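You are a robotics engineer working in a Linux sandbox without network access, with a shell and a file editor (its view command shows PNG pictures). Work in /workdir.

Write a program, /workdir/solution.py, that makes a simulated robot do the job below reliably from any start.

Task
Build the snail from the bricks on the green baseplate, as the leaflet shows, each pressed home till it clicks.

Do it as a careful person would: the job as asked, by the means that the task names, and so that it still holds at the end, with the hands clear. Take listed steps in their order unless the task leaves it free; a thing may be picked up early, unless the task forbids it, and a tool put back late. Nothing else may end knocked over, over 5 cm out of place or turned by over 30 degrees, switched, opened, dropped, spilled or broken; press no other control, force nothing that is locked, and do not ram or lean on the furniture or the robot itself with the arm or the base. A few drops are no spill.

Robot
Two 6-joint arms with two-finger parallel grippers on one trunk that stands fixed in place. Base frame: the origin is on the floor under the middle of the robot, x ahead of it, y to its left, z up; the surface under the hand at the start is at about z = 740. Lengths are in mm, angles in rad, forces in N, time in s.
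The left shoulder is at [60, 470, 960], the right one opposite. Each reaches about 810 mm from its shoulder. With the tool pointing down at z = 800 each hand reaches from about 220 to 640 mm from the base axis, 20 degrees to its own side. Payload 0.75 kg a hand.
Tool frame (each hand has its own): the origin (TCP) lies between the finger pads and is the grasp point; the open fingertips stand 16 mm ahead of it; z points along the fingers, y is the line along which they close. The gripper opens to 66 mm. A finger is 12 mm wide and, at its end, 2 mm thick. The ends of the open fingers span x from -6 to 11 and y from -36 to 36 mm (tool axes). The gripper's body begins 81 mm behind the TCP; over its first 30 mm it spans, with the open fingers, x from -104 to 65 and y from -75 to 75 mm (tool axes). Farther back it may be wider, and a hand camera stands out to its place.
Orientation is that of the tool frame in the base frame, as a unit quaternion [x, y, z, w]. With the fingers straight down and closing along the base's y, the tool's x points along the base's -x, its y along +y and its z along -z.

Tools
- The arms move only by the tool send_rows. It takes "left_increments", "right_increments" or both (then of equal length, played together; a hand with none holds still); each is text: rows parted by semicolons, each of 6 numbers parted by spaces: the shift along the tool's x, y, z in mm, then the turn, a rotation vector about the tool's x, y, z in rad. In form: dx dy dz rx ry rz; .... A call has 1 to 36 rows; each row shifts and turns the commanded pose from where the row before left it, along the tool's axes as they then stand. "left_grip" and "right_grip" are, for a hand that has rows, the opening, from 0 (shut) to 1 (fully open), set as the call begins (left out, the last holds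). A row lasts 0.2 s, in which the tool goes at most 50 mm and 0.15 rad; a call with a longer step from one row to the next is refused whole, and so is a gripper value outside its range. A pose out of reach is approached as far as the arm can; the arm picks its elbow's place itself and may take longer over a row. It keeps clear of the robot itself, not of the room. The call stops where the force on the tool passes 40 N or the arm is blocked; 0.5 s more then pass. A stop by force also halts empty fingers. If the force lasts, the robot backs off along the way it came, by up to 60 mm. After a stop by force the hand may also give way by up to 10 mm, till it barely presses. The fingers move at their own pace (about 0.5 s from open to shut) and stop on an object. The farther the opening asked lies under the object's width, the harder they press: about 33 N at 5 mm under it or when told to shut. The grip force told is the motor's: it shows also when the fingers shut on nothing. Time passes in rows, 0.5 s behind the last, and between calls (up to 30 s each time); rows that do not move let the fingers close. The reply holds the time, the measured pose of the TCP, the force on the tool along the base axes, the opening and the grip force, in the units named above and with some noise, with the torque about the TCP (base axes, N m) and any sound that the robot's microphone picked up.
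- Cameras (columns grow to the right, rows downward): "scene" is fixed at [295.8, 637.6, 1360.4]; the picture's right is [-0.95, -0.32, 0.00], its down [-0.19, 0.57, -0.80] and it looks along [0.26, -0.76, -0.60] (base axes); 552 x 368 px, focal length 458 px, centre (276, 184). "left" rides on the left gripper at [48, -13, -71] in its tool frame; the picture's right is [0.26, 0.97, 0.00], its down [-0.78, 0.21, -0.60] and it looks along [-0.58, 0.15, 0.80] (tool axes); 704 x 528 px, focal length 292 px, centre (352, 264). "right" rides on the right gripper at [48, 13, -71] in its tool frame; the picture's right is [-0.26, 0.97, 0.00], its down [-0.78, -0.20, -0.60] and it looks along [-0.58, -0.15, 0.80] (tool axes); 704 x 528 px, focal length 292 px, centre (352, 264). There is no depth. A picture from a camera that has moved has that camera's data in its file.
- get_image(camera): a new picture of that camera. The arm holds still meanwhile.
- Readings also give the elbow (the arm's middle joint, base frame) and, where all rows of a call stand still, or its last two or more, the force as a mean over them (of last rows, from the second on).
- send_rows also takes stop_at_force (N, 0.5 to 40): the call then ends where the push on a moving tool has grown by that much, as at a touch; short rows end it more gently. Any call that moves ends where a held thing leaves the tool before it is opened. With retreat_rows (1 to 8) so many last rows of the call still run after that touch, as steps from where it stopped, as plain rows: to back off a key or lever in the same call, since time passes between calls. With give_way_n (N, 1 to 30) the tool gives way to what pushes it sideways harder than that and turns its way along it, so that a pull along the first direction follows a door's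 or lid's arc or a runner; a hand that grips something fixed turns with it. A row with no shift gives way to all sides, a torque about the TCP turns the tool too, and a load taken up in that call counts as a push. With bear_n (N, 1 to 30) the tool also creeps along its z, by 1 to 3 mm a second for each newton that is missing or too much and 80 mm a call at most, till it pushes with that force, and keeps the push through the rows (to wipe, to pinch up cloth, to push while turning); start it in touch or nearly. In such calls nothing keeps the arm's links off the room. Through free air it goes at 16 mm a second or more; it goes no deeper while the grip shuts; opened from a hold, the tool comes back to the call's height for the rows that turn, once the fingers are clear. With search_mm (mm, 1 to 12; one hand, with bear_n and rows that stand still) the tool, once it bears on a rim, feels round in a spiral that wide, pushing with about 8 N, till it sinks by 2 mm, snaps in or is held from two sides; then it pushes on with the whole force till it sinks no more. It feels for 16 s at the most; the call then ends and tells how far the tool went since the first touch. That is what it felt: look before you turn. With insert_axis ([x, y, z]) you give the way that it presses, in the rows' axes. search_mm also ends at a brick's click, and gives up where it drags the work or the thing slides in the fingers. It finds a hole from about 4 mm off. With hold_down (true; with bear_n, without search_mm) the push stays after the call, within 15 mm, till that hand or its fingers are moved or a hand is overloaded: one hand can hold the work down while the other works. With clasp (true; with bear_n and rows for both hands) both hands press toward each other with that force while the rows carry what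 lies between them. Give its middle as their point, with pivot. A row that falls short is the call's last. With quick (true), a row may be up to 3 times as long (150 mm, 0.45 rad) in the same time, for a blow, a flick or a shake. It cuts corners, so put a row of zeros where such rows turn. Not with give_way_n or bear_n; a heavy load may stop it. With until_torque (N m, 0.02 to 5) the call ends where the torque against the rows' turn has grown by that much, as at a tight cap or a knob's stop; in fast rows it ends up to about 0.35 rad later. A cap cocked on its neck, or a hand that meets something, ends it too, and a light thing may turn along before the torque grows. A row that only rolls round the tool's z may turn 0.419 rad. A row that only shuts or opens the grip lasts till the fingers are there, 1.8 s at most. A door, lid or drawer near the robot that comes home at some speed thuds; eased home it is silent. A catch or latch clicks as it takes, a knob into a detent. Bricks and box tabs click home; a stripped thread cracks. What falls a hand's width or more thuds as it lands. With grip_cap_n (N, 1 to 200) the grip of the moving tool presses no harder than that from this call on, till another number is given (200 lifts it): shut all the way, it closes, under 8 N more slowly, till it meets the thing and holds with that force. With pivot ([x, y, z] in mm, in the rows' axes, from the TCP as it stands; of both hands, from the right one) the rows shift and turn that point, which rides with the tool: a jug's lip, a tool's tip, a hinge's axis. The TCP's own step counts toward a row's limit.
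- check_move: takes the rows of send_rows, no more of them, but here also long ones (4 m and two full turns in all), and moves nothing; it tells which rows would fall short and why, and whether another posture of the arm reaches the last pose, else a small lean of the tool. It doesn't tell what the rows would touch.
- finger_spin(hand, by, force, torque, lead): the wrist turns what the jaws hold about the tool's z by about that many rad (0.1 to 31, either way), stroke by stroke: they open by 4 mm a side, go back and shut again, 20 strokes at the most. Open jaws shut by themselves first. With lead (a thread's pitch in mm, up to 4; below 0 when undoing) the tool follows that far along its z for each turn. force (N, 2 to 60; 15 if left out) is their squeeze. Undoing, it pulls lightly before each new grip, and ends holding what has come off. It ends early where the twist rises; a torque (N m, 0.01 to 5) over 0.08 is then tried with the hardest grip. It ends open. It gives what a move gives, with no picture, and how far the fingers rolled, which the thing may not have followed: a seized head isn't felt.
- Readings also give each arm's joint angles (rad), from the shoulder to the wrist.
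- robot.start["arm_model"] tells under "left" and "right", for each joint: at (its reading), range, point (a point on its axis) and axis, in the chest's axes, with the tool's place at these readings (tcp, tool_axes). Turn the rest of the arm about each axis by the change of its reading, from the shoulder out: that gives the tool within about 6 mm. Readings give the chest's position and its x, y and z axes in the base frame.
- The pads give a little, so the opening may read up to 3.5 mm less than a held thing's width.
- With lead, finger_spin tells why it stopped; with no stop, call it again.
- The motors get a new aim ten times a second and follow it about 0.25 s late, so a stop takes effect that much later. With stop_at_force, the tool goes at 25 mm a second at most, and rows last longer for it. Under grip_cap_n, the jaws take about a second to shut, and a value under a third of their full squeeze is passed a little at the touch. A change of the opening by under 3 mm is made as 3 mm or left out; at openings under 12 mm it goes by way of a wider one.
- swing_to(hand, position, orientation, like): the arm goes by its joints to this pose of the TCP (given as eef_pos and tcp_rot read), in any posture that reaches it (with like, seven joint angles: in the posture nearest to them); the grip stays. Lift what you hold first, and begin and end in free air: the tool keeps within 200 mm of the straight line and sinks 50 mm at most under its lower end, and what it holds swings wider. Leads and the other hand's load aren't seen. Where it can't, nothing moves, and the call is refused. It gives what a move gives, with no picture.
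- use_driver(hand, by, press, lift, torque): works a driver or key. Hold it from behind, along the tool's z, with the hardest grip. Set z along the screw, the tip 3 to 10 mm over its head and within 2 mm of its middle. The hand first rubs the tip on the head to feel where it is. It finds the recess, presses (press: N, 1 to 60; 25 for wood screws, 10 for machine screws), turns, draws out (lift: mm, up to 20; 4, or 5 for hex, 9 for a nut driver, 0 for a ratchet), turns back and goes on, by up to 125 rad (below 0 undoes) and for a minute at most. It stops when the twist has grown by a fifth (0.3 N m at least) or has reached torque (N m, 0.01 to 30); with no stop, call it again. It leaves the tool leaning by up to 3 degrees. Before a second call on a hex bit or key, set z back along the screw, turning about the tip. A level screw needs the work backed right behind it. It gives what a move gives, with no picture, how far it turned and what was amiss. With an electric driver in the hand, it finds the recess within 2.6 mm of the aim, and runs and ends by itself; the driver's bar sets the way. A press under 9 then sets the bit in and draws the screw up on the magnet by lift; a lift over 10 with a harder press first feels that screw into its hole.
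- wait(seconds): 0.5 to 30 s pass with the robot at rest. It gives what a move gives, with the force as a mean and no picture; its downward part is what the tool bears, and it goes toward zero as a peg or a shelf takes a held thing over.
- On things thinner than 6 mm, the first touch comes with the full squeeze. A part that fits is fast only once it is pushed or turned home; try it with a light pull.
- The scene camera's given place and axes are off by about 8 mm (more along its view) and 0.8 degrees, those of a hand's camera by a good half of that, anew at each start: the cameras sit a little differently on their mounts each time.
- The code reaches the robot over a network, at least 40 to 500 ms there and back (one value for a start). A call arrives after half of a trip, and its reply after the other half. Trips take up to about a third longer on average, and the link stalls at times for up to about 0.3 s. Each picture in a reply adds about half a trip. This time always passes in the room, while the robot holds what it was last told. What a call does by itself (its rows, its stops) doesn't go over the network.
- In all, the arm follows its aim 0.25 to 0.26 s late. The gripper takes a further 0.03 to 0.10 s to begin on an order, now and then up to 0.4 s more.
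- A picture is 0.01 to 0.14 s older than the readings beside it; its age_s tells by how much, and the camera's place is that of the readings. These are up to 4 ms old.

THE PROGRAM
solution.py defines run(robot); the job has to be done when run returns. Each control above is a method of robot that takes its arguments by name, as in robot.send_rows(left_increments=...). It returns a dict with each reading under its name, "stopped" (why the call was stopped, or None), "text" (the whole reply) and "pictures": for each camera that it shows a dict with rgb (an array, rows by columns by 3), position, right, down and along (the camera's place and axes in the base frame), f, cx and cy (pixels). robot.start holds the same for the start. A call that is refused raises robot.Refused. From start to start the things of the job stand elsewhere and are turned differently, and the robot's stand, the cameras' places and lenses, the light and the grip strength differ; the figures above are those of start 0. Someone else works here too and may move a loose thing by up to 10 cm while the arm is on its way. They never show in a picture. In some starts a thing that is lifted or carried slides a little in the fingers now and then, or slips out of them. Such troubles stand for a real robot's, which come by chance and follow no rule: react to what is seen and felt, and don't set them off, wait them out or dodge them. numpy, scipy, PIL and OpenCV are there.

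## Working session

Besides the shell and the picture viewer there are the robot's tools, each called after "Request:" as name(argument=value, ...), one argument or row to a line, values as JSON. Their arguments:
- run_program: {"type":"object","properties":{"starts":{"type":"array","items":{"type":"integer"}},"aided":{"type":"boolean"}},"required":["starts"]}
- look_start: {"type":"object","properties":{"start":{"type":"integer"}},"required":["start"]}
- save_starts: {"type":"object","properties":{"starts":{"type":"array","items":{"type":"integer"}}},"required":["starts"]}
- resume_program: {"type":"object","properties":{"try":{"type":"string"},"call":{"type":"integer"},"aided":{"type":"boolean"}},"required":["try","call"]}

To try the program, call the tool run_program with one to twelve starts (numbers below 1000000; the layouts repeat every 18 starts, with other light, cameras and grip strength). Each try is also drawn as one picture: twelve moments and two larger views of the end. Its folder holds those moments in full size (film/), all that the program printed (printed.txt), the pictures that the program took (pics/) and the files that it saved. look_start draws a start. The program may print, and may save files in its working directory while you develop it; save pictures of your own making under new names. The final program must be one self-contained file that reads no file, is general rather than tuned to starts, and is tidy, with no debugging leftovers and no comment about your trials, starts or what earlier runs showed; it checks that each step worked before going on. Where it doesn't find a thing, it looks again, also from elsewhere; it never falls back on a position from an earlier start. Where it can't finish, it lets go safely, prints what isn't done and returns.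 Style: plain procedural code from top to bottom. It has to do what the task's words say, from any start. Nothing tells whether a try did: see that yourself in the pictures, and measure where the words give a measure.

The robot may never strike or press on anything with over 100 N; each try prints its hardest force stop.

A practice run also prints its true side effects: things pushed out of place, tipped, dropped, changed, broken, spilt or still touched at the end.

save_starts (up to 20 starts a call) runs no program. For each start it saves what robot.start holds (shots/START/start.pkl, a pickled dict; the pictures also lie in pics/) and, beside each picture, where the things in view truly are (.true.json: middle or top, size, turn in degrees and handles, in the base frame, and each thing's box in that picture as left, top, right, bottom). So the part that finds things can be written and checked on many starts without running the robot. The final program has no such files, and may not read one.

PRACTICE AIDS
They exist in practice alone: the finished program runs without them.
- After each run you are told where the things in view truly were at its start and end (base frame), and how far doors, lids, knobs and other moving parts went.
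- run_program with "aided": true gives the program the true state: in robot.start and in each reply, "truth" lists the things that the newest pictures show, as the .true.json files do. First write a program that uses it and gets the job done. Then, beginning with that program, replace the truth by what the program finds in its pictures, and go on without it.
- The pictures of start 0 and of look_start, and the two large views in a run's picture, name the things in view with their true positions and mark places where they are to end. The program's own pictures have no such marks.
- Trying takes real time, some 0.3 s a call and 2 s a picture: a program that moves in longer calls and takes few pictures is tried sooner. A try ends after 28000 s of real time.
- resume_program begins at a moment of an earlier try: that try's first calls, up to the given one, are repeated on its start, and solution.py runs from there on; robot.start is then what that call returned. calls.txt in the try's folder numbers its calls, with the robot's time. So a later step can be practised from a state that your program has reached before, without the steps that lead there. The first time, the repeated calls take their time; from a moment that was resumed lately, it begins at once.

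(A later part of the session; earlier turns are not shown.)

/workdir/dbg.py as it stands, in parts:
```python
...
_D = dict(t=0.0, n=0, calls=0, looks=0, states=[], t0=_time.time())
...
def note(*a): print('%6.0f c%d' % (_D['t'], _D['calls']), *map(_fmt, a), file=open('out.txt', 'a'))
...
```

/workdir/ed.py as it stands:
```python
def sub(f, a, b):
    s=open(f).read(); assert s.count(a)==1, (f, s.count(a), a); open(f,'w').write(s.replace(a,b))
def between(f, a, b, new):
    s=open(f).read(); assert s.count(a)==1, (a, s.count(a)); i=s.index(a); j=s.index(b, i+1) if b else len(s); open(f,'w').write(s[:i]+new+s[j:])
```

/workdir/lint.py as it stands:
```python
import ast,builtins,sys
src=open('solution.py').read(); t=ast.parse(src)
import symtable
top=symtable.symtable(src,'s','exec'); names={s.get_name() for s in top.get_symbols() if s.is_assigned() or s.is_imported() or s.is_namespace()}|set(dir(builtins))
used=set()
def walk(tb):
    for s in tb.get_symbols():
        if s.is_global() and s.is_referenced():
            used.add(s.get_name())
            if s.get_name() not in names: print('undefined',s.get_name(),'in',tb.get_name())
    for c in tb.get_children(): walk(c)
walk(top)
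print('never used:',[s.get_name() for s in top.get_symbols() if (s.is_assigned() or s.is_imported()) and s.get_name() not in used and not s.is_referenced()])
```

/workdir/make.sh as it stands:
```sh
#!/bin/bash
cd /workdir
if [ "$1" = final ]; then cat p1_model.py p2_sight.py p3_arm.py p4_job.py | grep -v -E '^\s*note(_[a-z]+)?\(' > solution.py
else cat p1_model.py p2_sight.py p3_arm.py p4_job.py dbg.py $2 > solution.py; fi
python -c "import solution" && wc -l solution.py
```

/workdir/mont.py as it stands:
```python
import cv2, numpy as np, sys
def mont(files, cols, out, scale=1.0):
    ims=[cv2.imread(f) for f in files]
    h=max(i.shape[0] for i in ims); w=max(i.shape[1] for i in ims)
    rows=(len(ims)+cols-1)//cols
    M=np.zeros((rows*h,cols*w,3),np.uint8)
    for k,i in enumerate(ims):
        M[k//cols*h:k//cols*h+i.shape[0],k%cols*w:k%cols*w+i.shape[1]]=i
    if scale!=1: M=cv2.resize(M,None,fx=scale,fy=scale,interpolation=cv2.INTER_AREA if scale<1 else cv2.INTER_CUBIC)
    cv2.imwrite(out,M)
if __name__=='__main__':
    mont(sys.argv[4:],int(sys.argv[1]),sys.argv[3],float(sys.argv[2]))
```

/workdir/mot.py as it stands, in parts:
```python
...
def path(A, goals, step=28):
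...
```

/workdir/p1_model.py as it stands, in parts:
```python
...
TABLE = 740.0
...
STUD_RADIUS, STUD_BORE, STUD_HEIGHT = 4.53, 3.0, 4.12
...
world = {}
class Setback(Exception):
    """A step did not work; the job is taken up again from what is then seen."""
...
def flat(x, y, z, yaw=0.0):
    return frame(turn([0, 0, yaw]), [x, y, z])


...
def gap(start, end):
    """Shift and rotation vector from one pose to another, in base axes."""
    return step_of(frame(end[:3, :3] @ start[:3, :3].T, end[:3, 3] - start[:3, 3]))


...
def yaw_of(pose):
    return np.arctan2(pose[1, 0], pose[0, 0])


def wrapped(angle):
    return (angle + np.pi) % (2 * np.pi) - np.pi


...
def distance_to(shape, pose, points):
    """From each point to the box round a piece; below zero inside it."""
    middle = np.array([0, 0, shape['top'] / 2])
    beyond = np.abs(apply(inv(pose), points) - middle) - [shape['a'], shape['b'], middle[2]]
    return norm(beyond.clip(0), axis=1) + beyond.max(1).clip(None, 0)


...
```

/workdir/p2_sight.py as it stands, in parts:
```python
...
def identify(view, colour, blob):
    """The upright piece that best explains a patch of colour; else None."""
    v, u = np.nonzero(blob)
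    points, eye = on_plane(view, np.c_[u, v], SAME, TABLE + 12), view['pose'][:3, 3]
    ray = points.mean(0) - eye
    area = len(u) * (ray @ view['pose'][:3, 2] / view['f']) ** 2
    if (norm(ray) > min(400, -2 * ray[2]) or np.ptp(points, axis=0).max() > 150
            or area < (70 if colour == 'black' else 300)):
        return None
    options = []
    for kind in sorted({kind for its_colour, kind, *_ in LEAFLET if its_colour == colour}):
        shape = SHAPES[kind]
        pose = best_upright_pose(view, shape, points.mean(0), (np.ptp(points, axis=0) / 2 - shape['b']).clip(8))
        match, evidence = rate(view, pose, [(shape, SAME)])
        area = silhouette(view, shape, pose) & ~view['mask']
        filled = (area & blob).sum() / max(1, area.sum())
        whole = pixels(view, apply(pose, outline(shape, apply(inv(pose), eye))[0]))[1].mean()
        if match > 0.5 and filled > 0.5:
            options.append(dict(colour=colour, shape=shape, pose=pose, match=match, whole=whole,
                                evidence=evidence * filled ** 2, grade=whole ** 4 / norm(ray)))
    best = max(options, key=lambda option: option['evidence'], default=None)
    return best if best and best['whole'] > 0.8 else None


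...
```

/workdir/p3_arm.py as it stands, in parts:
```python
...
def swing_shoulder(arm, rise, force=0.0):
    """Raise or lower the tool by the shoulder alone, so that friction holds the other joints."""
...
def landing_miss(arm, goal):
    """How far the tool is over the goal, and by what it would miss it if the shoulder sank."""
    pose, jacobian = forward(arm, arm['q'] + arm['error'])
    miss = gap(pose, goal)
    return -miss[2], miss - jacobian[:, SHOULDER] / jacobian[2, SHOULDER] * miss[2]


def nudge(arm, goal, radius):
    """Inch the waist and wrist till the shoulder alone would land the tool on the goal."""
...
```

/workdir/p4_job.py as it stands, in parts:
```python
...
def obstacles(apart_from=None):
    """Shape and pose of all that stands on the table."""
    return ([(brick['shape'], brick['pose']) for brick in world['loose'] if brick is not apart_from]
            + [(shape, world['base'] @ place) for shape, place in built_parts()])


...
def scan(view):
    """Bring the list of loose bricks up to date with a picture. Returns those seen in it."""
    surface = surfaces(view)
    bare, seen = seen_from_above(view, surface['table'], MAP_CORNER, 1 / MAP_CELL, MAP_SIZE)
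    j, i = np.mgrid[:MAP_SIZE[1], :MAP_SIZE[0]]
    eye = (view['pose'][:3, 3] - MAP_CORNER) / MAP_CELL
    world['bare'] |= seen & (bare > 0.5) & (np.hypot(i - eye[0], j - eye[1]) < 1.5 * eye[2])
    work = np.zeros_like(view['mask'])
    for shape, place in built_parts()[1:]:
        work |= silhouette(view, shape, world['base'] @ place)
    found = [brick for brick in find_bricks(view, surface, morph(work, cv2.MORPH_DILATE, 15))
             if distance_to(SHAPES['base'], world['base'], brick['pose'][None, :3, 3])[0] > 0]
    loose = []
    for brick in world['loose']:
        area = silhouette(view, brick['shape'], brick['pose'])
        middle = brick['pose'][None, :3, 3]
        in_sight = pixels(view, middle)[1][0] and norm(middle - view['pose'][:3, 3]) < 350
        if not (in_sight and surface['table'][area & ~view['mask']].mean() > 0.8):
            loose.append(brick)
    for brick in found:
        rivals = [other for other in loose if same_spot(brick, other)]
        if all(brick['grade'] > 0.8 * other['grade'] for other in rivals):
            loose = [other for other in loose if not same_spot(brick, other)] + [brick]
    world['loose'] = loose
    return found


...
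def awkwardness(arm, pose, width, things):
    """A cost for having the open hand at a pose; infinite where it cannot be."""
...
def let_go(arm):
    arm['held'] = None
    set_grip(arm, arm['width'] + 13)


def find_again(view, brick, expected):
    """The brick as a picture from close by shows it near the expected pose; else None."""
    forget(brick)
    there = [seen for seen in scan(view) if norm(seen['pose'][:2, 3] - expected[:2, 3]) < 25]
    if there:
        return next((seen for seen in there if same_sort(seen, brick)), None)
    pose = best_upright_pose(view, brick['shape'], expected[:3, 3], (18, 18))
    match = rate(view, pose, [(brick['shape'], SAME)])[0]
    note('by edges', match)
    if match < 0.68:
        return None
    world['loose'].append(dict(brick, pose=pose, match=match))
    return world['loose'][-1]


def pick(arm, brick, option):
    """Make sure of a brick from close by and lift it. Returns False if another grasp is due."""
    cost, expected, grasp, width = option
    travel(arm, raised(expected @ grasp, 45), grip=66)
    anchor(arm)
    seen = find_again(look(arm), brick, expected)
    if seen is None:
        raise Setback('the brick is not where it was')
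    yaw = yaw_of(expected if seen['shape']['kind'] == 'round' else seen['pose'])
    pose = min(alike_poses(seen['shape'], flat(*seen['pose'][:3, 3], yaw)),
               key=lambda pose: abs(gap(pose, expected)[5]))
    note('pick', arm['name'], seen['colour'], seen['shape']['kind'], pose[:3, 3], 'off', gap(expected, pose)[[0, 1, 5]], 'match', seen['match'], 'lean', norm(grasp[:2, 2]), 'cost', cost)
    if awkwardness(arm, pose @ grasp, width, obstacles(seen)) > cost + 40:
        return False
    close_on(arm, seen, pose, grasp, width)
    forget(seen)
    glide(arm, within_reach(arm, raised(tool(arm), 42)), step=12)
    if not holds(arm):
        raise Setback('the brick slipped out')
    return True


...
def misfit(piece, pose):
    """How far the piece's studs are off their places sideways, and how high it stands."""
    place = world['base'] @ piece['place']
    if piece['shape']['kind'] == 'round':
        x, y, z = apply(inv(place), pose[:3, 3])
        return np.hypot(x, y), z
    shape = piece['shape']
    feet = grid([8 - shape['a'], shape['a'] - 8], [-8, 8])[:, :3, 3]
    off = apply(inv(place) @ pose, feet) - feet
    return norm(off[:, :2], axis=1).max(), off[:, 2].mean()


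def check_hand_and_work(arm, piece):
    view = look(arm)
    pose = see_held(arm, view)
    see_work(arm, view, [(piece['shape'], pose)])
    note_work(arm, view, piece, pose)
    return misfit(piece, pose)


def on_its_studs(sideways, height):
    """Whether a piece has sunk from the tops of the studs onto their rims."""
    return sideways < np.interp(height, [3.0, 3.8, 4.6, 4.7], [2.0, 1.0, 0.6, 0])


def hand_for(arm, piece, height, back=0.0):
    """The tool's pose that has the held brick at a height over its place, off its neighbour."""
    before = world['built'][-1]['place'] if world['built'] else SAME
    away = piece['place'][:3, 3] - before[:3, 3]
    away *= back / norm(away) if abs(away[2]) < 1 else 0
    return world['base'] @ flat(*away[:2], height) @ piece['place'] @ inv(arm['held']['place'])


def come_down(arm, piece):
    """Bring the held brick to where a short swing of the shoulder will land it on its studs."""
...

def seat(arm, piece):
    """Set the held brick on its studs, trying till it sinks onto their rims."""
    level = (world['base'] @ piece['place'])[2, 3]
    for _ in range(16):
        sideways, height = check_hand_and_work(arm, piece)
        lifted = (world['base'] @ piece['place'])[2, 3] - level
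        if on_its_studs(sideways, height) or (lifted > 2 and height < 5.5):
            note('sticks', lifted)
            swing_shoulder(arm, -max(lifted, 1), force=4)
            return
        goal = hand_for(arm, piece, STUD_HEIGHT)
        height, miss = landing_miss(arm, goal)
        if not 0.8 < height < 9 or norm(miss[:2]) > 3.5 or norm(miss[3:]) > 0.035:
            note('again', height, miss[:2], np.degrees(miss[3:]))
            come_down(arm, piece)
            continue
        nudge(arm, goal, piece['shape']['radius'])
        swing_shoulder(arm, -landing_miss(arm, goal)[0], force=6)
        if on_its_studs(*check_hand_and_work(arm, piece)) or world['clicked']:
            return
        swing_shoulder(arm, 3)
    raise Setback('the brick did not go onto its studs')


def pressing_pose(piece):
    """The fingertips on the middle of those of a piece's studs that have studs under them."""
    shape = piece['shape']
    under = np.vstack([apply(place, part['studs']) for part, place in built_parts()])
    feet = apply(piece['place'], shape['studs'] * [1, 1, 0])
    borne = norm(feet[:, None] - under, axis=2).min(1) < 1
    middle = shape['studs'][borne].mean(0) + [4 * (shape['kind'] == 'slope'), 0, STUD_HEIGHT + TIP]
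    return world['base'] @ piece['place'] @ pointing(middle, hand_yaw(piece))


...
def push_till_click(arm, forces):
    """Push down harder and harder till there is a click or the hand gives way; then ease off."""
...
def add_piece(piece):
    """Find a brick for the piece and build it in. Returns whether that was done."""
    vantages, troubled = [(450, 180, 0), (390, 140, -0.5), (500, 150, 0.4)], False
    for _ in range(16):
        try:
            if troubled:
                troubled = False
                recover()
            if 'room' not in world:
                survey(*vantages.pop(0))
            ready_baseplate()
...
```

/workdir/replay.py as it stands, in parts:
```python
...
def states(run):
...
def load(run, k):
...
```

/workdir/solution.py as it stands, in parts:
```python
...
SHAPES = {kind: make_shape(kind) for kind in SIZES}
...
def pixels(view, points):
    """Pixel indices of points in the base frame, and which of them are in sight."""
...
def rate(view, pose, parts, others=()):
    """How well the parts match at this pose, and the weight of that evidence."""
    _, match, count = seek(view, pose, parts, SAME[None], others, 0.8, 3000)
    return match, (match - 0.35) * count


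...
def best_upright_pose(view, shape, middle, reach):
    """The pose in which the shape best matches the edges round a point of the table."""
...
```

```bash
cd /workdir && awk '/PIECE 15/{f=1} f' runs/028_start3/out.txt | sed 's/^ *//' | cut -c1-180
```

```text
1279 c778 === PIECE 15 black round
1284 c781 pick right black round [344.6 -38.3 740.9] off [0.0 0.0 0.0] match 0.77 lean 0.00 cost 0.76
1293 c786 grasp miss [-1.5 -1.2 -1.8] width 14.50
1301 c790    d94 k142 rel [0.9 0.7 45.0 -0.3 0.9 0.0] base [430.3 -200.9 742.4 35.6] held [-1.6 0.2 -24.0 -0.2] 0.71 0.61 
1305 c793    d95 k143 rel [0.8 0.0 8.4 0.0 -0.5 -0.1] base [430.5 -200.6 742.6 35.6] held [-1.6 0.3 -24.1 -0.2] 0.74 0.60 
1305 c793 nudge 0 h 4.24 miss [0.3 0.2] [-0.0 0.0 0.1]
1308 c795    d96 k144 rel [-0.4 -0.2 3.0 0.0 -0.1 -0.1] base [430.4 -200.5 742.3 35.6] held [-1.7 0.4 -24.0 -0.3] 0.74 0.50 
1320 c802 pushed 18 False
1324 c805    d97 k145 rel [-1.9 -7.1 -0.9 0.0 -0.1 2.3] base [430.3 -200.9 742.1 35.6] held left 0.71 0.47 
1331 c808 grasp miss [0.9 1.3 1.6] width 0.00
1331 c808 SETBACK the brick is not well in the hand
1345 c814 shift left black round [419.5 153.1] to [324.0 40.0]
1349 c817 pick left black round [419.1 152.8 741.3] off [-0.4 -0.3 0.0] match 0.83 lean 0.00 cost 0.69
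1355 c820 grasp miss [2.0 -1.4 2.7] width 14.70
1376 c830 pick right black round [327.0 38.1 740.2] off [3.0 -1.9 0.0] match 0.82 lean 0.00 cost 4.71
1385 c835 grasp miss [0.0 0.6 1.5] width 14.50
1393 c839    d98 k150 rel [0.8 -0.6 46.2 -0.2 0.6 0.1] base [430.3 -200.6 742.3 35.6] held [1.6 0.2 -19.5 -0.0] 0.72 0.61 
1398 c842    d99 k151 rel [1.4 -0.9 11.4 -0.2 -0.8 0.0] base [430.4 -200.4 742.4 35.6] held [1.3 0.5 -19.7 -0.1] 0.74 0.58 
1405 c848 nudge 6 h 4.01 miss [-0.1 -0.4] [0.0 0.6 -0.1]
1407 c850    d100 k152 rel [0.5 0.7 0.4 -0.4 -0.1 0.2] base [430.6 -200.7 742.1 35.6] held [1.7 0.2 -19.8 0.1] 0.73 0.52 
1410 c851    >> ['heard: click']
1411 c852 pushed 3 True
1415 c855    d101 k153 rel [0.2 -0.1 -0.1 -0.0 -0.0 2.3] base [430.1 -200.8 742.1 35.6] held left 0.71 0.77 
1415 c855 === PIECE 16 black round
1444 c874 loose 0  base [430.1 -200.8 35.6]
1474 c894 loose 0  base [430.1 -200.8 35.6]
1506 c914 loose 1 white 2x2 512,-182 base [430.1 -200.8 35.6]
1511 c915 END real 1385.62 cpu 152.61 looks 181
```

```bash
cd /workdir && python mont.py 2 0.7 v/a.png runs/028_start3/d_095_p15.jpg runs/028_start3/d_096_p15.jpg runs/028_start3/d_097_p15.jpg runs/028_start3/d_101_p15.jpg; for s in 4 5 6 7; do echo == $s; awk '/PIECE 15/{f=1} f' runs/028_start$s/out.txt | sed 's/^ *//' | grep -v -E "pick|grasp|shift"| cut -c1-150; done
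```

```text
== 4
1279 c726 === PIECE 15 black round
1289 c730 by edges 0.80
1333 c750    d98 k137 rel [2.6 -2.0 47.7 -0.7 0.3 -0.1] base [443.8 -231.1 742.5 55.0] held [-0.2 0.2 -18.5 -0.1] 0.75 0.52 
1338 c753    d99 k138 rel [3.0 -1.0 9.9 -0.1 -0.6 0.1] base [443.8 -231.0 743.0 55.0] held [-0.7 0.3 -17.8 -0.2] 0.77 0.57 
1341 c755 nudge 2 h 4.51 miss [-0.4 0.1] [-0.1 -0.2 -0.1]
1343 c757    d100 k139 rel [-1.1 0.4 3.7 0.2 0.4 0.0] base [444.0 -231.4 742.9 55.0] held [-0.7 0.3 -17.7 -0.1] 0.77 0.44 
1356 c764 pushed 18 False
1361 c767    d101 k140 rel [-1.1 6.6 0.3 -0.1 -0.2 -2.3] base [442.8 -231.6 742.5 55.1] held left 0.76 0.57 
1370 c772    d102 k141 rel [0.1 1.4 4.8 -20.1 0.2 -2.3] base [441.7 -234.0 742.9 54.9] held [-7.5 0.4 -18.1 0.6] 0.76 0.60 SLID
1370 c772 again -0.85 [6.1 -5.1] [12.0 16.2 2.2]
1375 c775    d103 k142 rel [2.3 0.5 9.3 -0.3 -0.6 -0.1] base [442.7 -234.4 743.0 54.8] held [-7.8 0.4 -17.7 0.6] 0.71 0.66 
1382 c780 nudge 5 h 2.55 miss [0.3 0.3] [-0.3 0.1 0.0]
1384 c782    d104 k143 rel [1.4 -0.6 4.2 -0.1 -0.5 -0.5] base [442.5 -234.7 742.7 54.8] held [-7.7 0.4 -17.9 0.6] 0.73 0.66 
1387 c784    d105 k144 rel [1.4 -1.7 8.3 -0.5 -0.8 -0.4] base [442.2 -234.4 742.6 54.8] held [-7.6 0.3 -17.9 0.6] 0.73 0.69 
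1390 c786 nudge 2 h 4.62 miss [-0.3 -0.1] [-0.2 0.4 0.3]
1392 c788    d106 k145 rel [-1.6 1.7 4.2 0.0 0.2 -0.1] base [442.5 -234.4 742.9 54.8] held [-7.7 0.3 -17.7 0.5] 0.74 0.68 
1395 c790    d107 k146 rel [-0.2 1.2 9.3 -0.2 -0.4 -0.0] base [442.5 -234.4 742.6 54.9] held [-7.7 0.3 -17.8 0.5] 0.73 0.66 
1398 c792 nudge 2 h 5.66 miss [0.2 0.4] [-0.1 0.1 0.1]
1400 c794    d108 k147 rel [0.8 -0.9 4.0 -0.3 -0.5 -0.2] base [442.6 -234.5 742.7 54.8] held [-7.5 0.3 -18.1 0.5] 0.74 0.69 
1403 c796    d109 k148 rel [1.1 -1.3 6.9 -0.5 -0.6 -0.1] base [442.5 -234.4 742.2 54.8] held [-7.5 0.3 -18.3 0.5] 0.72 0.67 
1406 c798 nudge 2 h 6.27 miss [-0.4 -0.1] [-0.1 0.4 0.2]
1408 c800    d110 k149 rel [-0.1 0.2 2.2 -0.1 0.1 -0.1] base [442.1 -235.0 742.7 54.8] held [-7.6 0.4 -18.1 0.6] 0.73 0.64 
1410 c801    >> ['heard: click']
1412 c802 pushed 3 True
1417 c805    d111 k150 rel [0.3 -0.6 1.5 -0.0 0.1 0.0] base [442.3 -232.5 743.0 55.0] held left 0.76 0.73 
1417 c805 === PIECE 16 black round
1428 c809 by edges 0.81
1470 c829    d112 k153 rel [1.3 -0.2 47.0 -0.6 -0.2 -0.1] base [442.1 -232.6 742.9 55.0] held [1.1 0.2 -18.5 -0.3] 0.75 0.50 
1475 c832    d113 k154 rel [1.2 -0.3 10.2 -0.2 -0.9 -0.3] base [442.0 -232.6 743.1 55.0] held [1.0 0.2 -18.2 -0.3] 0.76 0.43 
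1481 c836 nudge 4 h 2.58 miss [0.3 0.0] [-0.4 0.2 0.3]
1483 c838    d114 k155 rel [1.7 -0.3 3.9 -0.2 -0.8 -0.4] base [442.1 -232.6 742.5 55.0] held [1.0 0.3 -18.2 -0.3] 0.77 0.49 
1486 c840    d115 k156 rel [0.9 0.0 4.7 -0.1 -0.5 -0.4] base [441.9 -232.7 742.5 55.0] held [1.0 0.2 -18.2 -0.3] 0.76 0.51 
1486 c840 again 0.63 [-0.2 -0.6] [-0.3 0.4 0.4]
1490 c843    d116 k157 rel [1.8 -2.9 10.3 -0.4 -0.6 0.0] base [442.1 -232.6 742.9 55.0] held [0.9 0.2 -18.1 -0.3] 0.76 0.49 
1494 c845 nudge 2 h 3.60 miss [0.4 -0.1] [0.0 -0.1 -0.2]
1496 c846    >> ['heard: click']
1496 c847    d117 k158 rel [0.0 0.0 0.1 -0.1 0.5 0.1] base [440.9 -232.9 742.6 55.2] held [0.8 0.3 -18.0 -0.3] 0.77 0.47 
1498 c848 pushed 3 True
1503 c851    d118 k159 rel [0.2 -0.8 1.8 0.1 0.2 0.0] base [440.1 -233.5 740.5 55.1] held left 0.73 0.73 
1509 c852 END real 1357.96 cpu 123.68 looks 160
== 5
1196 c735 === PIECE 15 black round
1244 c759    d92 k145 rel [-0.9 -0.5 47.9 -0.1 0.1 0.2] base [457.2 -260.5 741.8 39.7] held [2.4 0.1 -18.5 -0.4] 0.76 0.58 
1249 c762    d93 k146 rel [2.9 1.3 11.0 -0.3 -0.8 0.1] base [457.0 -260.2 742.2 39.7] held [2.2 0.2 -18.2 -0.4] 0.76 0.58 
1255 c767 nudge 5 h 2.87 miss [-0.4 -0.2] [-0.1 0.3 -0.2]
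1257 c769    d94 k147 rel [0.2 -0.1 2.4 -0.3 -0.2 0.0] base [457.0 -260.3 741.8 39.8] held [2.1 0.2 -18.2 -0.4] 0.77 0.50 
1259 c770    >> ['heard: click']
1261 c771 pushed 3 True
1265 c774    d95 k148 rel [0.3 -0.5 1.3 0.0 0.1 2.3] base [456.4 -260.6 742.1 39.9] held left 0.77 0.75 
1265 c774 === PIECE 16 black round
1317 c798    d96 k151 rel [1.7 -2.5 48.0 -0.4 -0.1 0.1] base [456.5 -260.4 741.7 39.8] held [0.5 0.2 -18.7 0.1] 0.75 0.48 
1321 c801    d97 k152 rel [2.0 -0.9 10.9 -0.4 -0.8 0.1] base [456.2 -260.2 741.7 39.9] held [0.3 0.4 -18.2 0.1] 0.76 0.45 
1323 c802 nudge 1 h 6.07 miss [-0.0 0.4] [0.2 0.1 -0.0]
1325 c804    d98 k153 rel [0.1 0.2 1.6 0.2 0.1 -0.4] base [455.4 -260.0 741.9 40.3] held [0.5 0.3 -18.5 0.1] 0.77 0.48 
1328 c805    >> ['heard: click']
1329 c806 pushed 3 True
1333 c809    d99 k154 rel [0.1 -0.6 1.4 0.1 0.1 0.0] base [455.3 -260.8 741.1 40.3] held left 0.74 0.75 
1338 c810 END real 1220.34 cpu 126.73 looks 155
== 6
1172 c732 === PIECE 15 black round
1190 c742    d92 k136 rel [1.7 -0.1 46.5 0.8 -0.3 -0.2] base [437.8 -234.6 741.9 43.1] held [-1.0 0.4 -20.0 -0.0] 0.78 0.76 
1194 c745    d93 k137 rel [1.9 0.3 11.6 -0.1 -0.7 0.3] base [437.8 -234.6 741.8 43.0] held [-1.3 0.5 -19.6 -0.1] 0.80 0.73 
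1204 c754 nudge 9 h 3.04 miss [0.4 0.2] [0.2 0.5 -0.0]
1206 c756    d94 k138 rel [1.2 -0.8 4.8 -0.3 -0.6 0.1] base [437.7 -234.8 741.9 43.0] held [-1.3 0.5 -19.4 -0.1] 0.80 0.64 
1208 c758    d95 k139 rel [2.2 -1.3 5.8 -0.3 -0.8 0.2] base [437.6 -234.6 742.2 43.1] held [-1.4 0.5 -19.4 -0.1] 0.80 0.63 
1211 c760 nudge 2 h 2.26 miss [-0.0 -0.3] [0.1 0.6 -0.1]
1213 c762    d96 k140 rel [-0.3 0.8 4.6 -0.3 0.0 0.2] base [437.6 -234.8 741.7 43.1] held [-1.2 0.5 -19.5 -0.0] 0.80 0.70 
1215 c764    d97 k141 rel [-0.0 0.9 5.8 -0.3 -0.1 0.2] base [437.7 -234.4 742.0 43.1] held [-1.1 0.5 -19.6 -0.0] 0.79 0.69 
1219 c767 nudge 3 h 2.69 miss [-0.1 -0.2] [0.2 0.5 -0.2]
1221 c768    >> ['heard: click']
1221 c769    d98 k142 rel [-0.2 -0.3 0.7 -0.2 0.4 0.1] base [436.9 -235.3 741.7 43.2] held [-1.3 0.5 -19.4 -0.1] 0.80 0.63 
1223 c770 pushed 22 True
1227 c773    d99 k143 rel [0.1 -0.2 0.7 -0.0 0.1 0.0] base [437.1 -235.3 742.0 43.2] held left 0.78 0.76 
1227 c773 === PIECE 16 black round
1262 c790 by edges 0.90
1276 c797    d100 k146 rel [1.1 -0.1 48.6 0.0 -0.7 0.1] base [437.0 -235.2 741.5 43.1] held [0.5 0.4 -18.8 0.2] 0.78 0.66 
1280 c800    d101 k147 rel [1.7 -0.1 11.5 -0.2 -0.9 -0.0] base [436.7 -234.9 741.8 43.2] held [0.3 0.5 -18.4 0.2] 0.81 0.65 
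1280 c800 nudge 0 h 7.41 miss [0.4 -0.0] [-0.0 0.1 0.0]
1283 c802    d102 k148 rel [-0.2 -0.3 1.9 -0.1 -0.0 -0.2] base [435.6 -235.3 741.8 43.3] held [0.2 0.5 -18.1 0.2] 0.80 0.60 
1285 c803    >> ['heard: click']
1287 c804 pushed 3 True
1291 c807    d103 k149 rel [0.0 -0.6 1.7 0.0 0.1 -2.3] base [434.6 -236.0 742.0 43.3] held left 0.78 0.77 
1296 c808 END real 1200.82 cpu 119.41 looks 150
== 7
1086 c726 === PIECE 15 black round
1122 c748    d103 k149 rel [2.4 0.4 45.9 0.0 -0.3 0.1] base [440.6 -233.2 741.5 31.6] held [-1.5 0.2 -22.9 -0.1] 0.74 0.72 
1126 c751    d104 k150 rel [1.5 1.0 11.3 -0.1 -0.4 0.3] base [440.9 -232.9 741.5 31.6] held [-1.7 0.2 -22.7 -0.1] 0.75 0.68 
1131 c755 nudge 4 h 4.11 miss [-0.1 0.1] [0.1 0.2 -0.1]
1133 c757    d105 k151 rel [0.9 -0.3 3.2 0.1 -0.3 0.1] base [440.7 -233.0 741.6 31.6] held [-1.6 0.2 -22.9 -0.1] 0.75 0.56 
1143 c763    >> ['heard: click']
1144 c764 pushed 18 True
1148 c767    d106 k152 rel [0.1 0.0 -0.1 0.0 0.0 0.0] base [439.5 -235.4 741.5 31.1] held left 0.73 0.75 
1148 c767 === PIECE 16 black round
1183 c784 by edges 0.80
1195 c791    d107 k155 rel [2.0 0.6 48.8 0.2 -0.5 -0.2] base [439.2 -235.4 741.4 31.1] held [-0.1 0.1 -21.5 0.2] 0.75 0.66 
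1199 c794    d108 k156 rel [1.1 -0.4 11.0 -0.2 -0.6 0.4] base [439.3 -235.4 741.7 31.1] held [-0.3 0.1 -21.0 0.2] 0.75 0.66 
1202 c796 nudge 2 h 4.55 miss [-0.2 -0.4] [0.2 0.4 -0.3]
1204 c798    d109 k157 rel [-0.1 0.1 3.2 -0.2 -0.1 0.5] base [439.3 -235.2 741.6 31.1] held [-0.4 0.3 -20.7 0.2] 0.76 0.65 
1216 c805 pushed 18 False
1219 c808    d110 k158 rel [0.2 -0.8 0.9 0.2 0.2 -2.3] base [438.5 -236.2 741.5 30.9] held left 0.73 0.71 
1226 c812    >> ['heard: click']
1227 c813 pressed 8 True [-2.4 -0.8 -3.0]
1232 c817    d111 k159 rel [-0.2 -0.3 0.4 0.1 0.1 0.0] base [438.1 -236.8 741.6 30.8] held left 0.74 0.75 
1237 c818 END real 1170.48 cpu 125.21 looks 160
```

View /workdir/v/a.png

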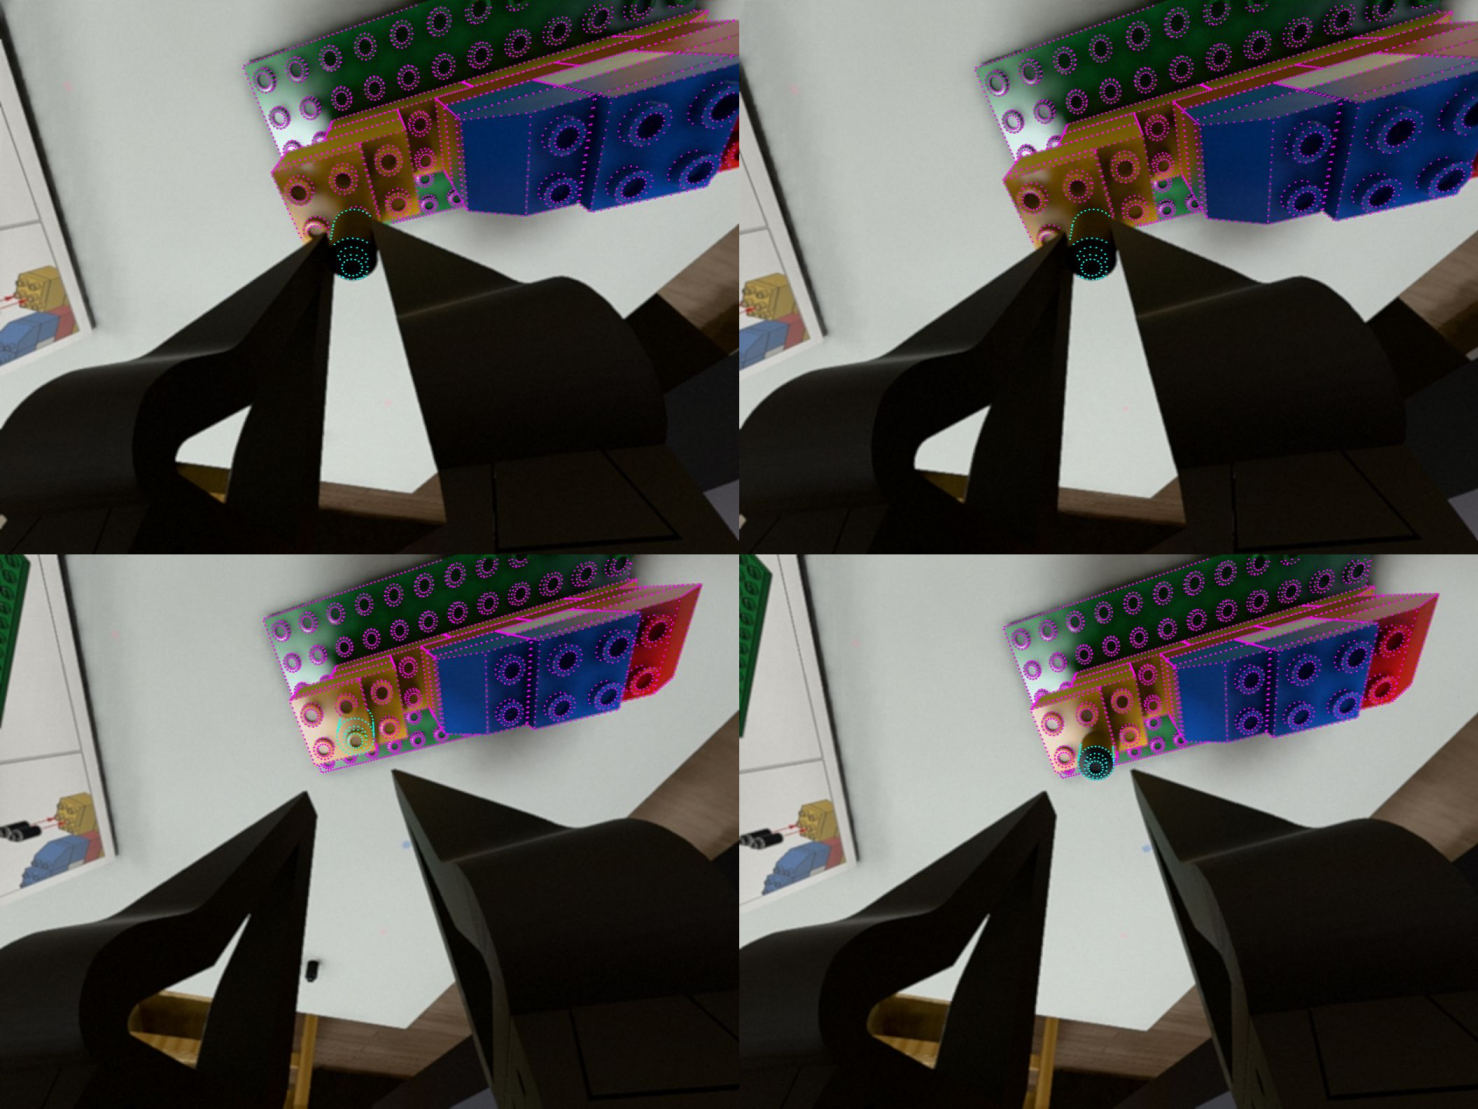

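```bash
cd /workdir && cat > v/t1.py <<'E'
import sys; sys.path.insert(0,'/workdir')
import replay, numpy as np, cv2
import solution as S
run='runs/028_start8'
L,fs=replay.states(run)
print(grep:=[ (k,round(L[k]['t'])) for k in range(len(L)) if L[k]['t']<70 or L[k]['t']>922][:60])
tiles=[]
for k in range(len(L)):
    if not (L[k]['t']>922 and L[k]['t']<1015): continue
    arm,view=replay.load(run,k)
    for p in ([282,-4,750],[508,-263,745]):
        p=np.array([p],float)
        idx,seen=S.pixels(view,p)
        if not seen[0]: continue
        d=np.linalg.norm(p[0]-view['pose'][:3,3])
        if d>330: continue
        out=[]
        for kind in ('2x2','plate'):
            sh=S.SHAPES[kind]
            pose=S.best_upright_pose(view,sh,p[0],(12,12))
            m,e=S.rate(view,pose,[(sh,S.SAME)])
            out.append('%s z%.1f m%.2f e%.0f'%(kind,pose[2,3],m,e))
        print(k,arm['name'],p[0,:2],round(d),out)
        v,u=idx[0][0],idx[1][0]
        t=cv2.getRectSubPix(view['rgb'][...,::-1].copy(),(110,110),(float(u),float(v)))
        t=cv2.resize(t,None,fx=2,fy=2,interpolation=cv2.INTER_CUBIC); cv2.putText(t,str(k),(3,14),0,.5,(0,0,255)); tiles.append(t)
while len(tiles)%6: tiles.append(tiles[0]*0)
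cv2.imwrite('v/a.png',np.vstack([np.hstack(tiles[i:i+6]) for i in range(0,len(tiles),6)]))
E
python v/t1.py
```

```text
[(0, 11), (1, 12), (2, 14), (3, 16), (4, 18), (5, 22), (6, 26), (7, 46), (8, 48), (9, 50), (10, 52), (11, 58), (12, 62), (118, 928), (119, 930), (120, 931), (121, 933), (122, 935), (123, 945), (124, 946), (125, 948), (126, 950), (127, 956), (128, 958), (129, 960), (130, 962), (131, 964), (132, 972), (133, 974), (134, 976), (135, 977), (136, 987), (137, 988), (138, 990), (139, 992), (140, 994), (141, 1005), (142, 1006), (143, 1008), (144, 1010), (145, 1018), (146, 1022), (147, 1024)]
119 right [ 508. -263.] 312 ['2x2 z739.0 m0.55 e56', 'plate z740.0 m0.62 e69']
120 right [ 508. -263.] 279 ['2x2 z737.1 m0.53 e51', 'plate z739.7 m0.56 e54']
121 right [ 508. -263.] 275 ['2x2 z737.5 m0.67 e88', 'plate z739.6 m0.72 e96']
122 right [282.  -4.] 327 ['2x2 z738.6 m0.76 e113', 'plate z741.0 m0.68 e86']
122 right [ 508. -263.] 295 ['2x2 z738.4 m0.65 e45', 'plate z739.5 m0.83 e68']
128 right [ 508. -263.] 306 ['2x2 z739.6 m0.48 e35', 'plate z739.6 m0.58 e58']
129 right [ 508. -263.] 277 ['2x2 z738.4 m0.48 e37', 'plate z738.0 m0.63 e73']
130 right [282.  -4.] 311 ['2x2 z738.4 m0.85 e83', 'plate z740.4 m0.47 e26']
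130 right [ 508. -263.] 271 ['2x2 z738.9 m0.54 e34', 'plate z740.0 m0.71 e61']
131 right [282.  -4.] 257 ['2x2 z738.4 m0.83 e132', 'plate z744.5 m0.75 e104']
131 right [ 508. -263.] 298 ['2x2 z738.2 m0.63 e75', 'plate z740.3 m0.77 e108']
135 left [282.  -4.] 268 ['2x2 z741.8 m0.84 e136', 'plate z744.4 m0.70 e92']
137 right [ 508. -263.] 278 ['2x2 z737.8 m0.58 e63', 'plate z739.0 m0.62 e70']
138 right [ 508. -263.] 241 ['2x2 z736.3 m0.69 e93', 'plate z739.4 m0.73 e98']
139 right [ 508. -263.] 230 ['2x2 z733.3 m0.76 e101', 'plate z740.3 m0.77 e100']
```

View /workdir/v/a.png

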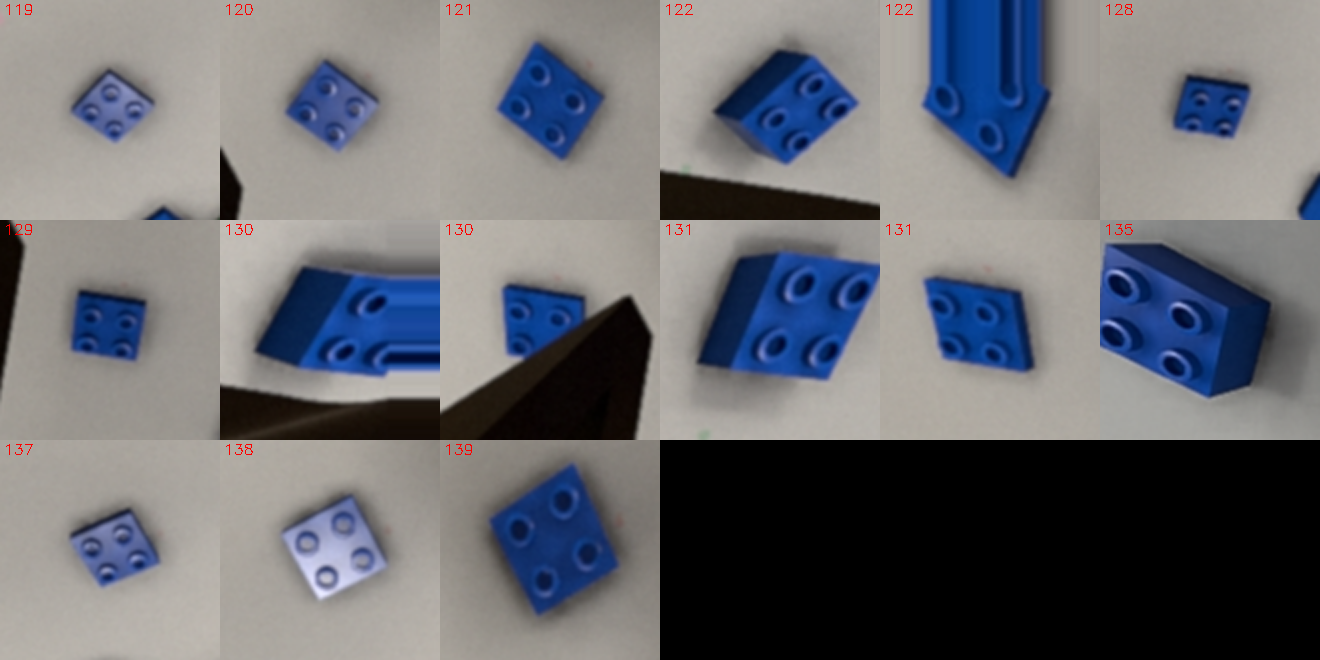

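```bash
cd /workdir && grep -h -A1 -B1 -E "pressed .* False" runs/027*/out.txt runs/028*/out.txt | sed 's/^ *//' | cut -c1-150 | head -40; echo; grep -h -E "pressed" runs/028*/out.txt | awk '{print $4}' | sort -n | uniq -c | tr '\n' ';'; echo; grep -H -E ">>" runs/028*/out.txt | grep -v "heard: click'" | cut -c1-260; cat > v/t2.py <<'E'
import sys; sys.path.insert(0,'/workdir')
import replay, numpy as np
import solution as S
run='runs/028_start8'
L,fs=replay.states(run)
last=None
for k in range(len(L)):
    b=[(x['shape'],x['pose'][:3,3].round(),round(x['match'],2),round(x.get('whole',0),2),round(x['grade']*1000,2)) for x in L[k]['world']['loose'] if np.linalg.norm(x['pose'][:2,3]-[282,-4])<25]
    if str(b)!=last: print(k,round(L[k]['t']),b); last=str(b)
E
python v/t2.py
```

```text
916 c559    d67 k116 rel [0.4 -0.0 2.8 -0.2 -1.0 -0.3] base [356.7 -130.0 741.6 12.7] held left 0.82 0.87 
935 c570 pressed 34 False [-2.7 -1.2 -2.8]
940 c574    >> ['taken']

      1 8;      9 10;     13 14;     31 18;     24 22;      5 26;      9 30;      9 34;      3 38;
0 11 []
54 390 [('plate', array([276.,  -3., 750.]), 0.8, np.float64(1.0), np.float64(7.48))]
```

```bash
cd /workdir && cat ed.py && cat > v/e1.py <<'E'
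import sys; sys.path.insert(0,'/workdir')
from ed import *
sub('p2_sight.py', """        if match > 0.5 and filled > 0.5:
            options.append(dict(colour=colour, shape=shape, pose=pose, match=match, whole=whole,
                                evidence=evidence * filled ** 2, grade=whole ** 4 / norm(ray)))
""", """        resting = 1 - ((pose[2, 3] - TABLE) / 11) ** 2
        if match > 0.5 and filled > 0.5 and resting > 0.4:
            options.append(dict(colour=colour, shape=shape, pose=levelled(pose), match=match, whole=whole,
                                evidence=evidence * filled ** 2 * resting, grade=whole ** 4 / norm(ray)))
""")
sub('p1_model.py', """def wrapped(angle):""", """def levelled(pose):
    return flat(*pose[:3, 3], yaw_of(pose))


def wrapped(angle):""")
sub('p4_job.py', """             if distance_to(SHAPES['base'], world['base'], brick['pose'][None, :3, 3])[0] > 0]""",
"""             if distance_to(SHAPES['base'], world['base'], brick['pose'][None, :3, 3] + [0, 0, 4])[0] > 4]""")
sub('p4_job.py', """    world['loose'].append(dict(brick, pose=pose, match=match))""", """    world['loose'].append(dict(brick, pose=levelled(pose), match=match))""")
sub('p4_job.py', """    if awkwardness(arm, pose @ grasp, width, obstacles(seen)) > cost + 40:
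        return False
""", """    shifted = norm(gap(pose, expected) * [1, 1, 1, 0, 0, 30]) > 1.5
    if shifted and awkwardness(arm, pose @ grasp, width, obstacles(seen)) > cost + 40:
        return False
""")
between('p4_job.py', "def seat(arm, piece):", "def pressing_pose(piece):", '''def lift_off(arm, piece, height):
    """Lift the held piece off the studs bit by bit. Returns False if it sticks to them."""
    level = (world['base'] @ piece['place'])[2, 3]
    for _ in range(4):
        swing_shoulder(arm, 3)
        if check_hand_and_work(arm, piece)[1] > max(5, height + 1):
            return True
        lifted = (world['base'] @ piece['place'])[2, 3] - level
        if lifted > 2:
            break
    note('sticks', lifted)
    swing_shoulder(arm, -max(lifted, 1), force=4)
    return False


def seat(arm, piece):
    """Set the held piece on its studs, trying till it sinks onto their rims."""
    single, touching = piece['shape']['kind'] == 'round', False
    sideways, height = check_hand_and_work(arm, piece)
    for _ in range(24):
        if (touching or height < 5) and not lift_off(arm, piece, height):
            return
        goal = hand_for(arm, piece, STUD_HEIGHT)
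        height, miss = landing_miss(arm, goal)
        touching = 0.8 < height < 9 and norm(miss[:2]) < 3.5 and norm(miss[3:]) < 0.035
        if touching:
            nudge(arm, goal, piece['shape']['radius'])
            swing_shoulder(arm, -landing_miss(arm, goal)[0], force=6)
        else:
            note('again', height, miss[:2], np.degrees(miss[3:]))
            come_down(arm, piece)
        sideways, height = check_hand_and_work(arm, piece)
        if single and touching and sideways < 1.5:
            push_till_click(arm, (3, 6))
            note('pushed', _D.get('force'), world['clicked'])
        if world['clicked'] or (not single and on_its_studs(sideways, height)):
            return
    raise Setback('the brick did not go onto its studs')


''')
sub('p4_job.py', """        if piece['shape']['kind'] == 'round':
            push_till_click(arm, range(3, 19, 3))
            note('pushed', _D.get('force'), world['clicked'])
        let_go(arm)
""", """        if piece['shape']['kind'] == 'round':
            push_till_click(arm, (3, 6, 9, 12))
        let_go(arm)
""")
sub('p4_job.py', "[(450, 180, 0), (390, 140, -0.5), (500, 150, 0.4)]", "[(450, 180, 0), (350, 170, -0.2), (540, 150, 0.4), (440, 130, -0.5)]")
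E
python v/e1.py && ./make.sh dev && python lint.py; sed -n '/^def push_till_click/,/^def press/p' p4_job.py
```

```text
def sub(f, a, b):
    s=open(f).read(); assert s.count(a)==1, (f, s.count(a), a); open(f,'w').write(s.replace(a,b))
def between(f, a, b, new):
    s=open(f).read(); assert s.count(a)==1, (a, s.count(a)); i=s.index(a); j=s.index(b, i+1) if b else len(s); open(f,'w').write(s[:i]+new+s[j:])
1767 solution.py
never used: ['make_shape']
def push_till_click(arm, forces):
    """Push down harder and harder till there is a click or the hand gives way; then ease off."""
    resting, floor = arm['aim'].copy(), tool(arm)[2, 3] - 9
    for force in forces:
        if world['clicked'] or tool(arm)[2, 3] < floor:
            break
        note_force(force)
        if not bear(arm, resting, force):
            return
    bear(arm, resting, 0)


def press(arm, piece):
```

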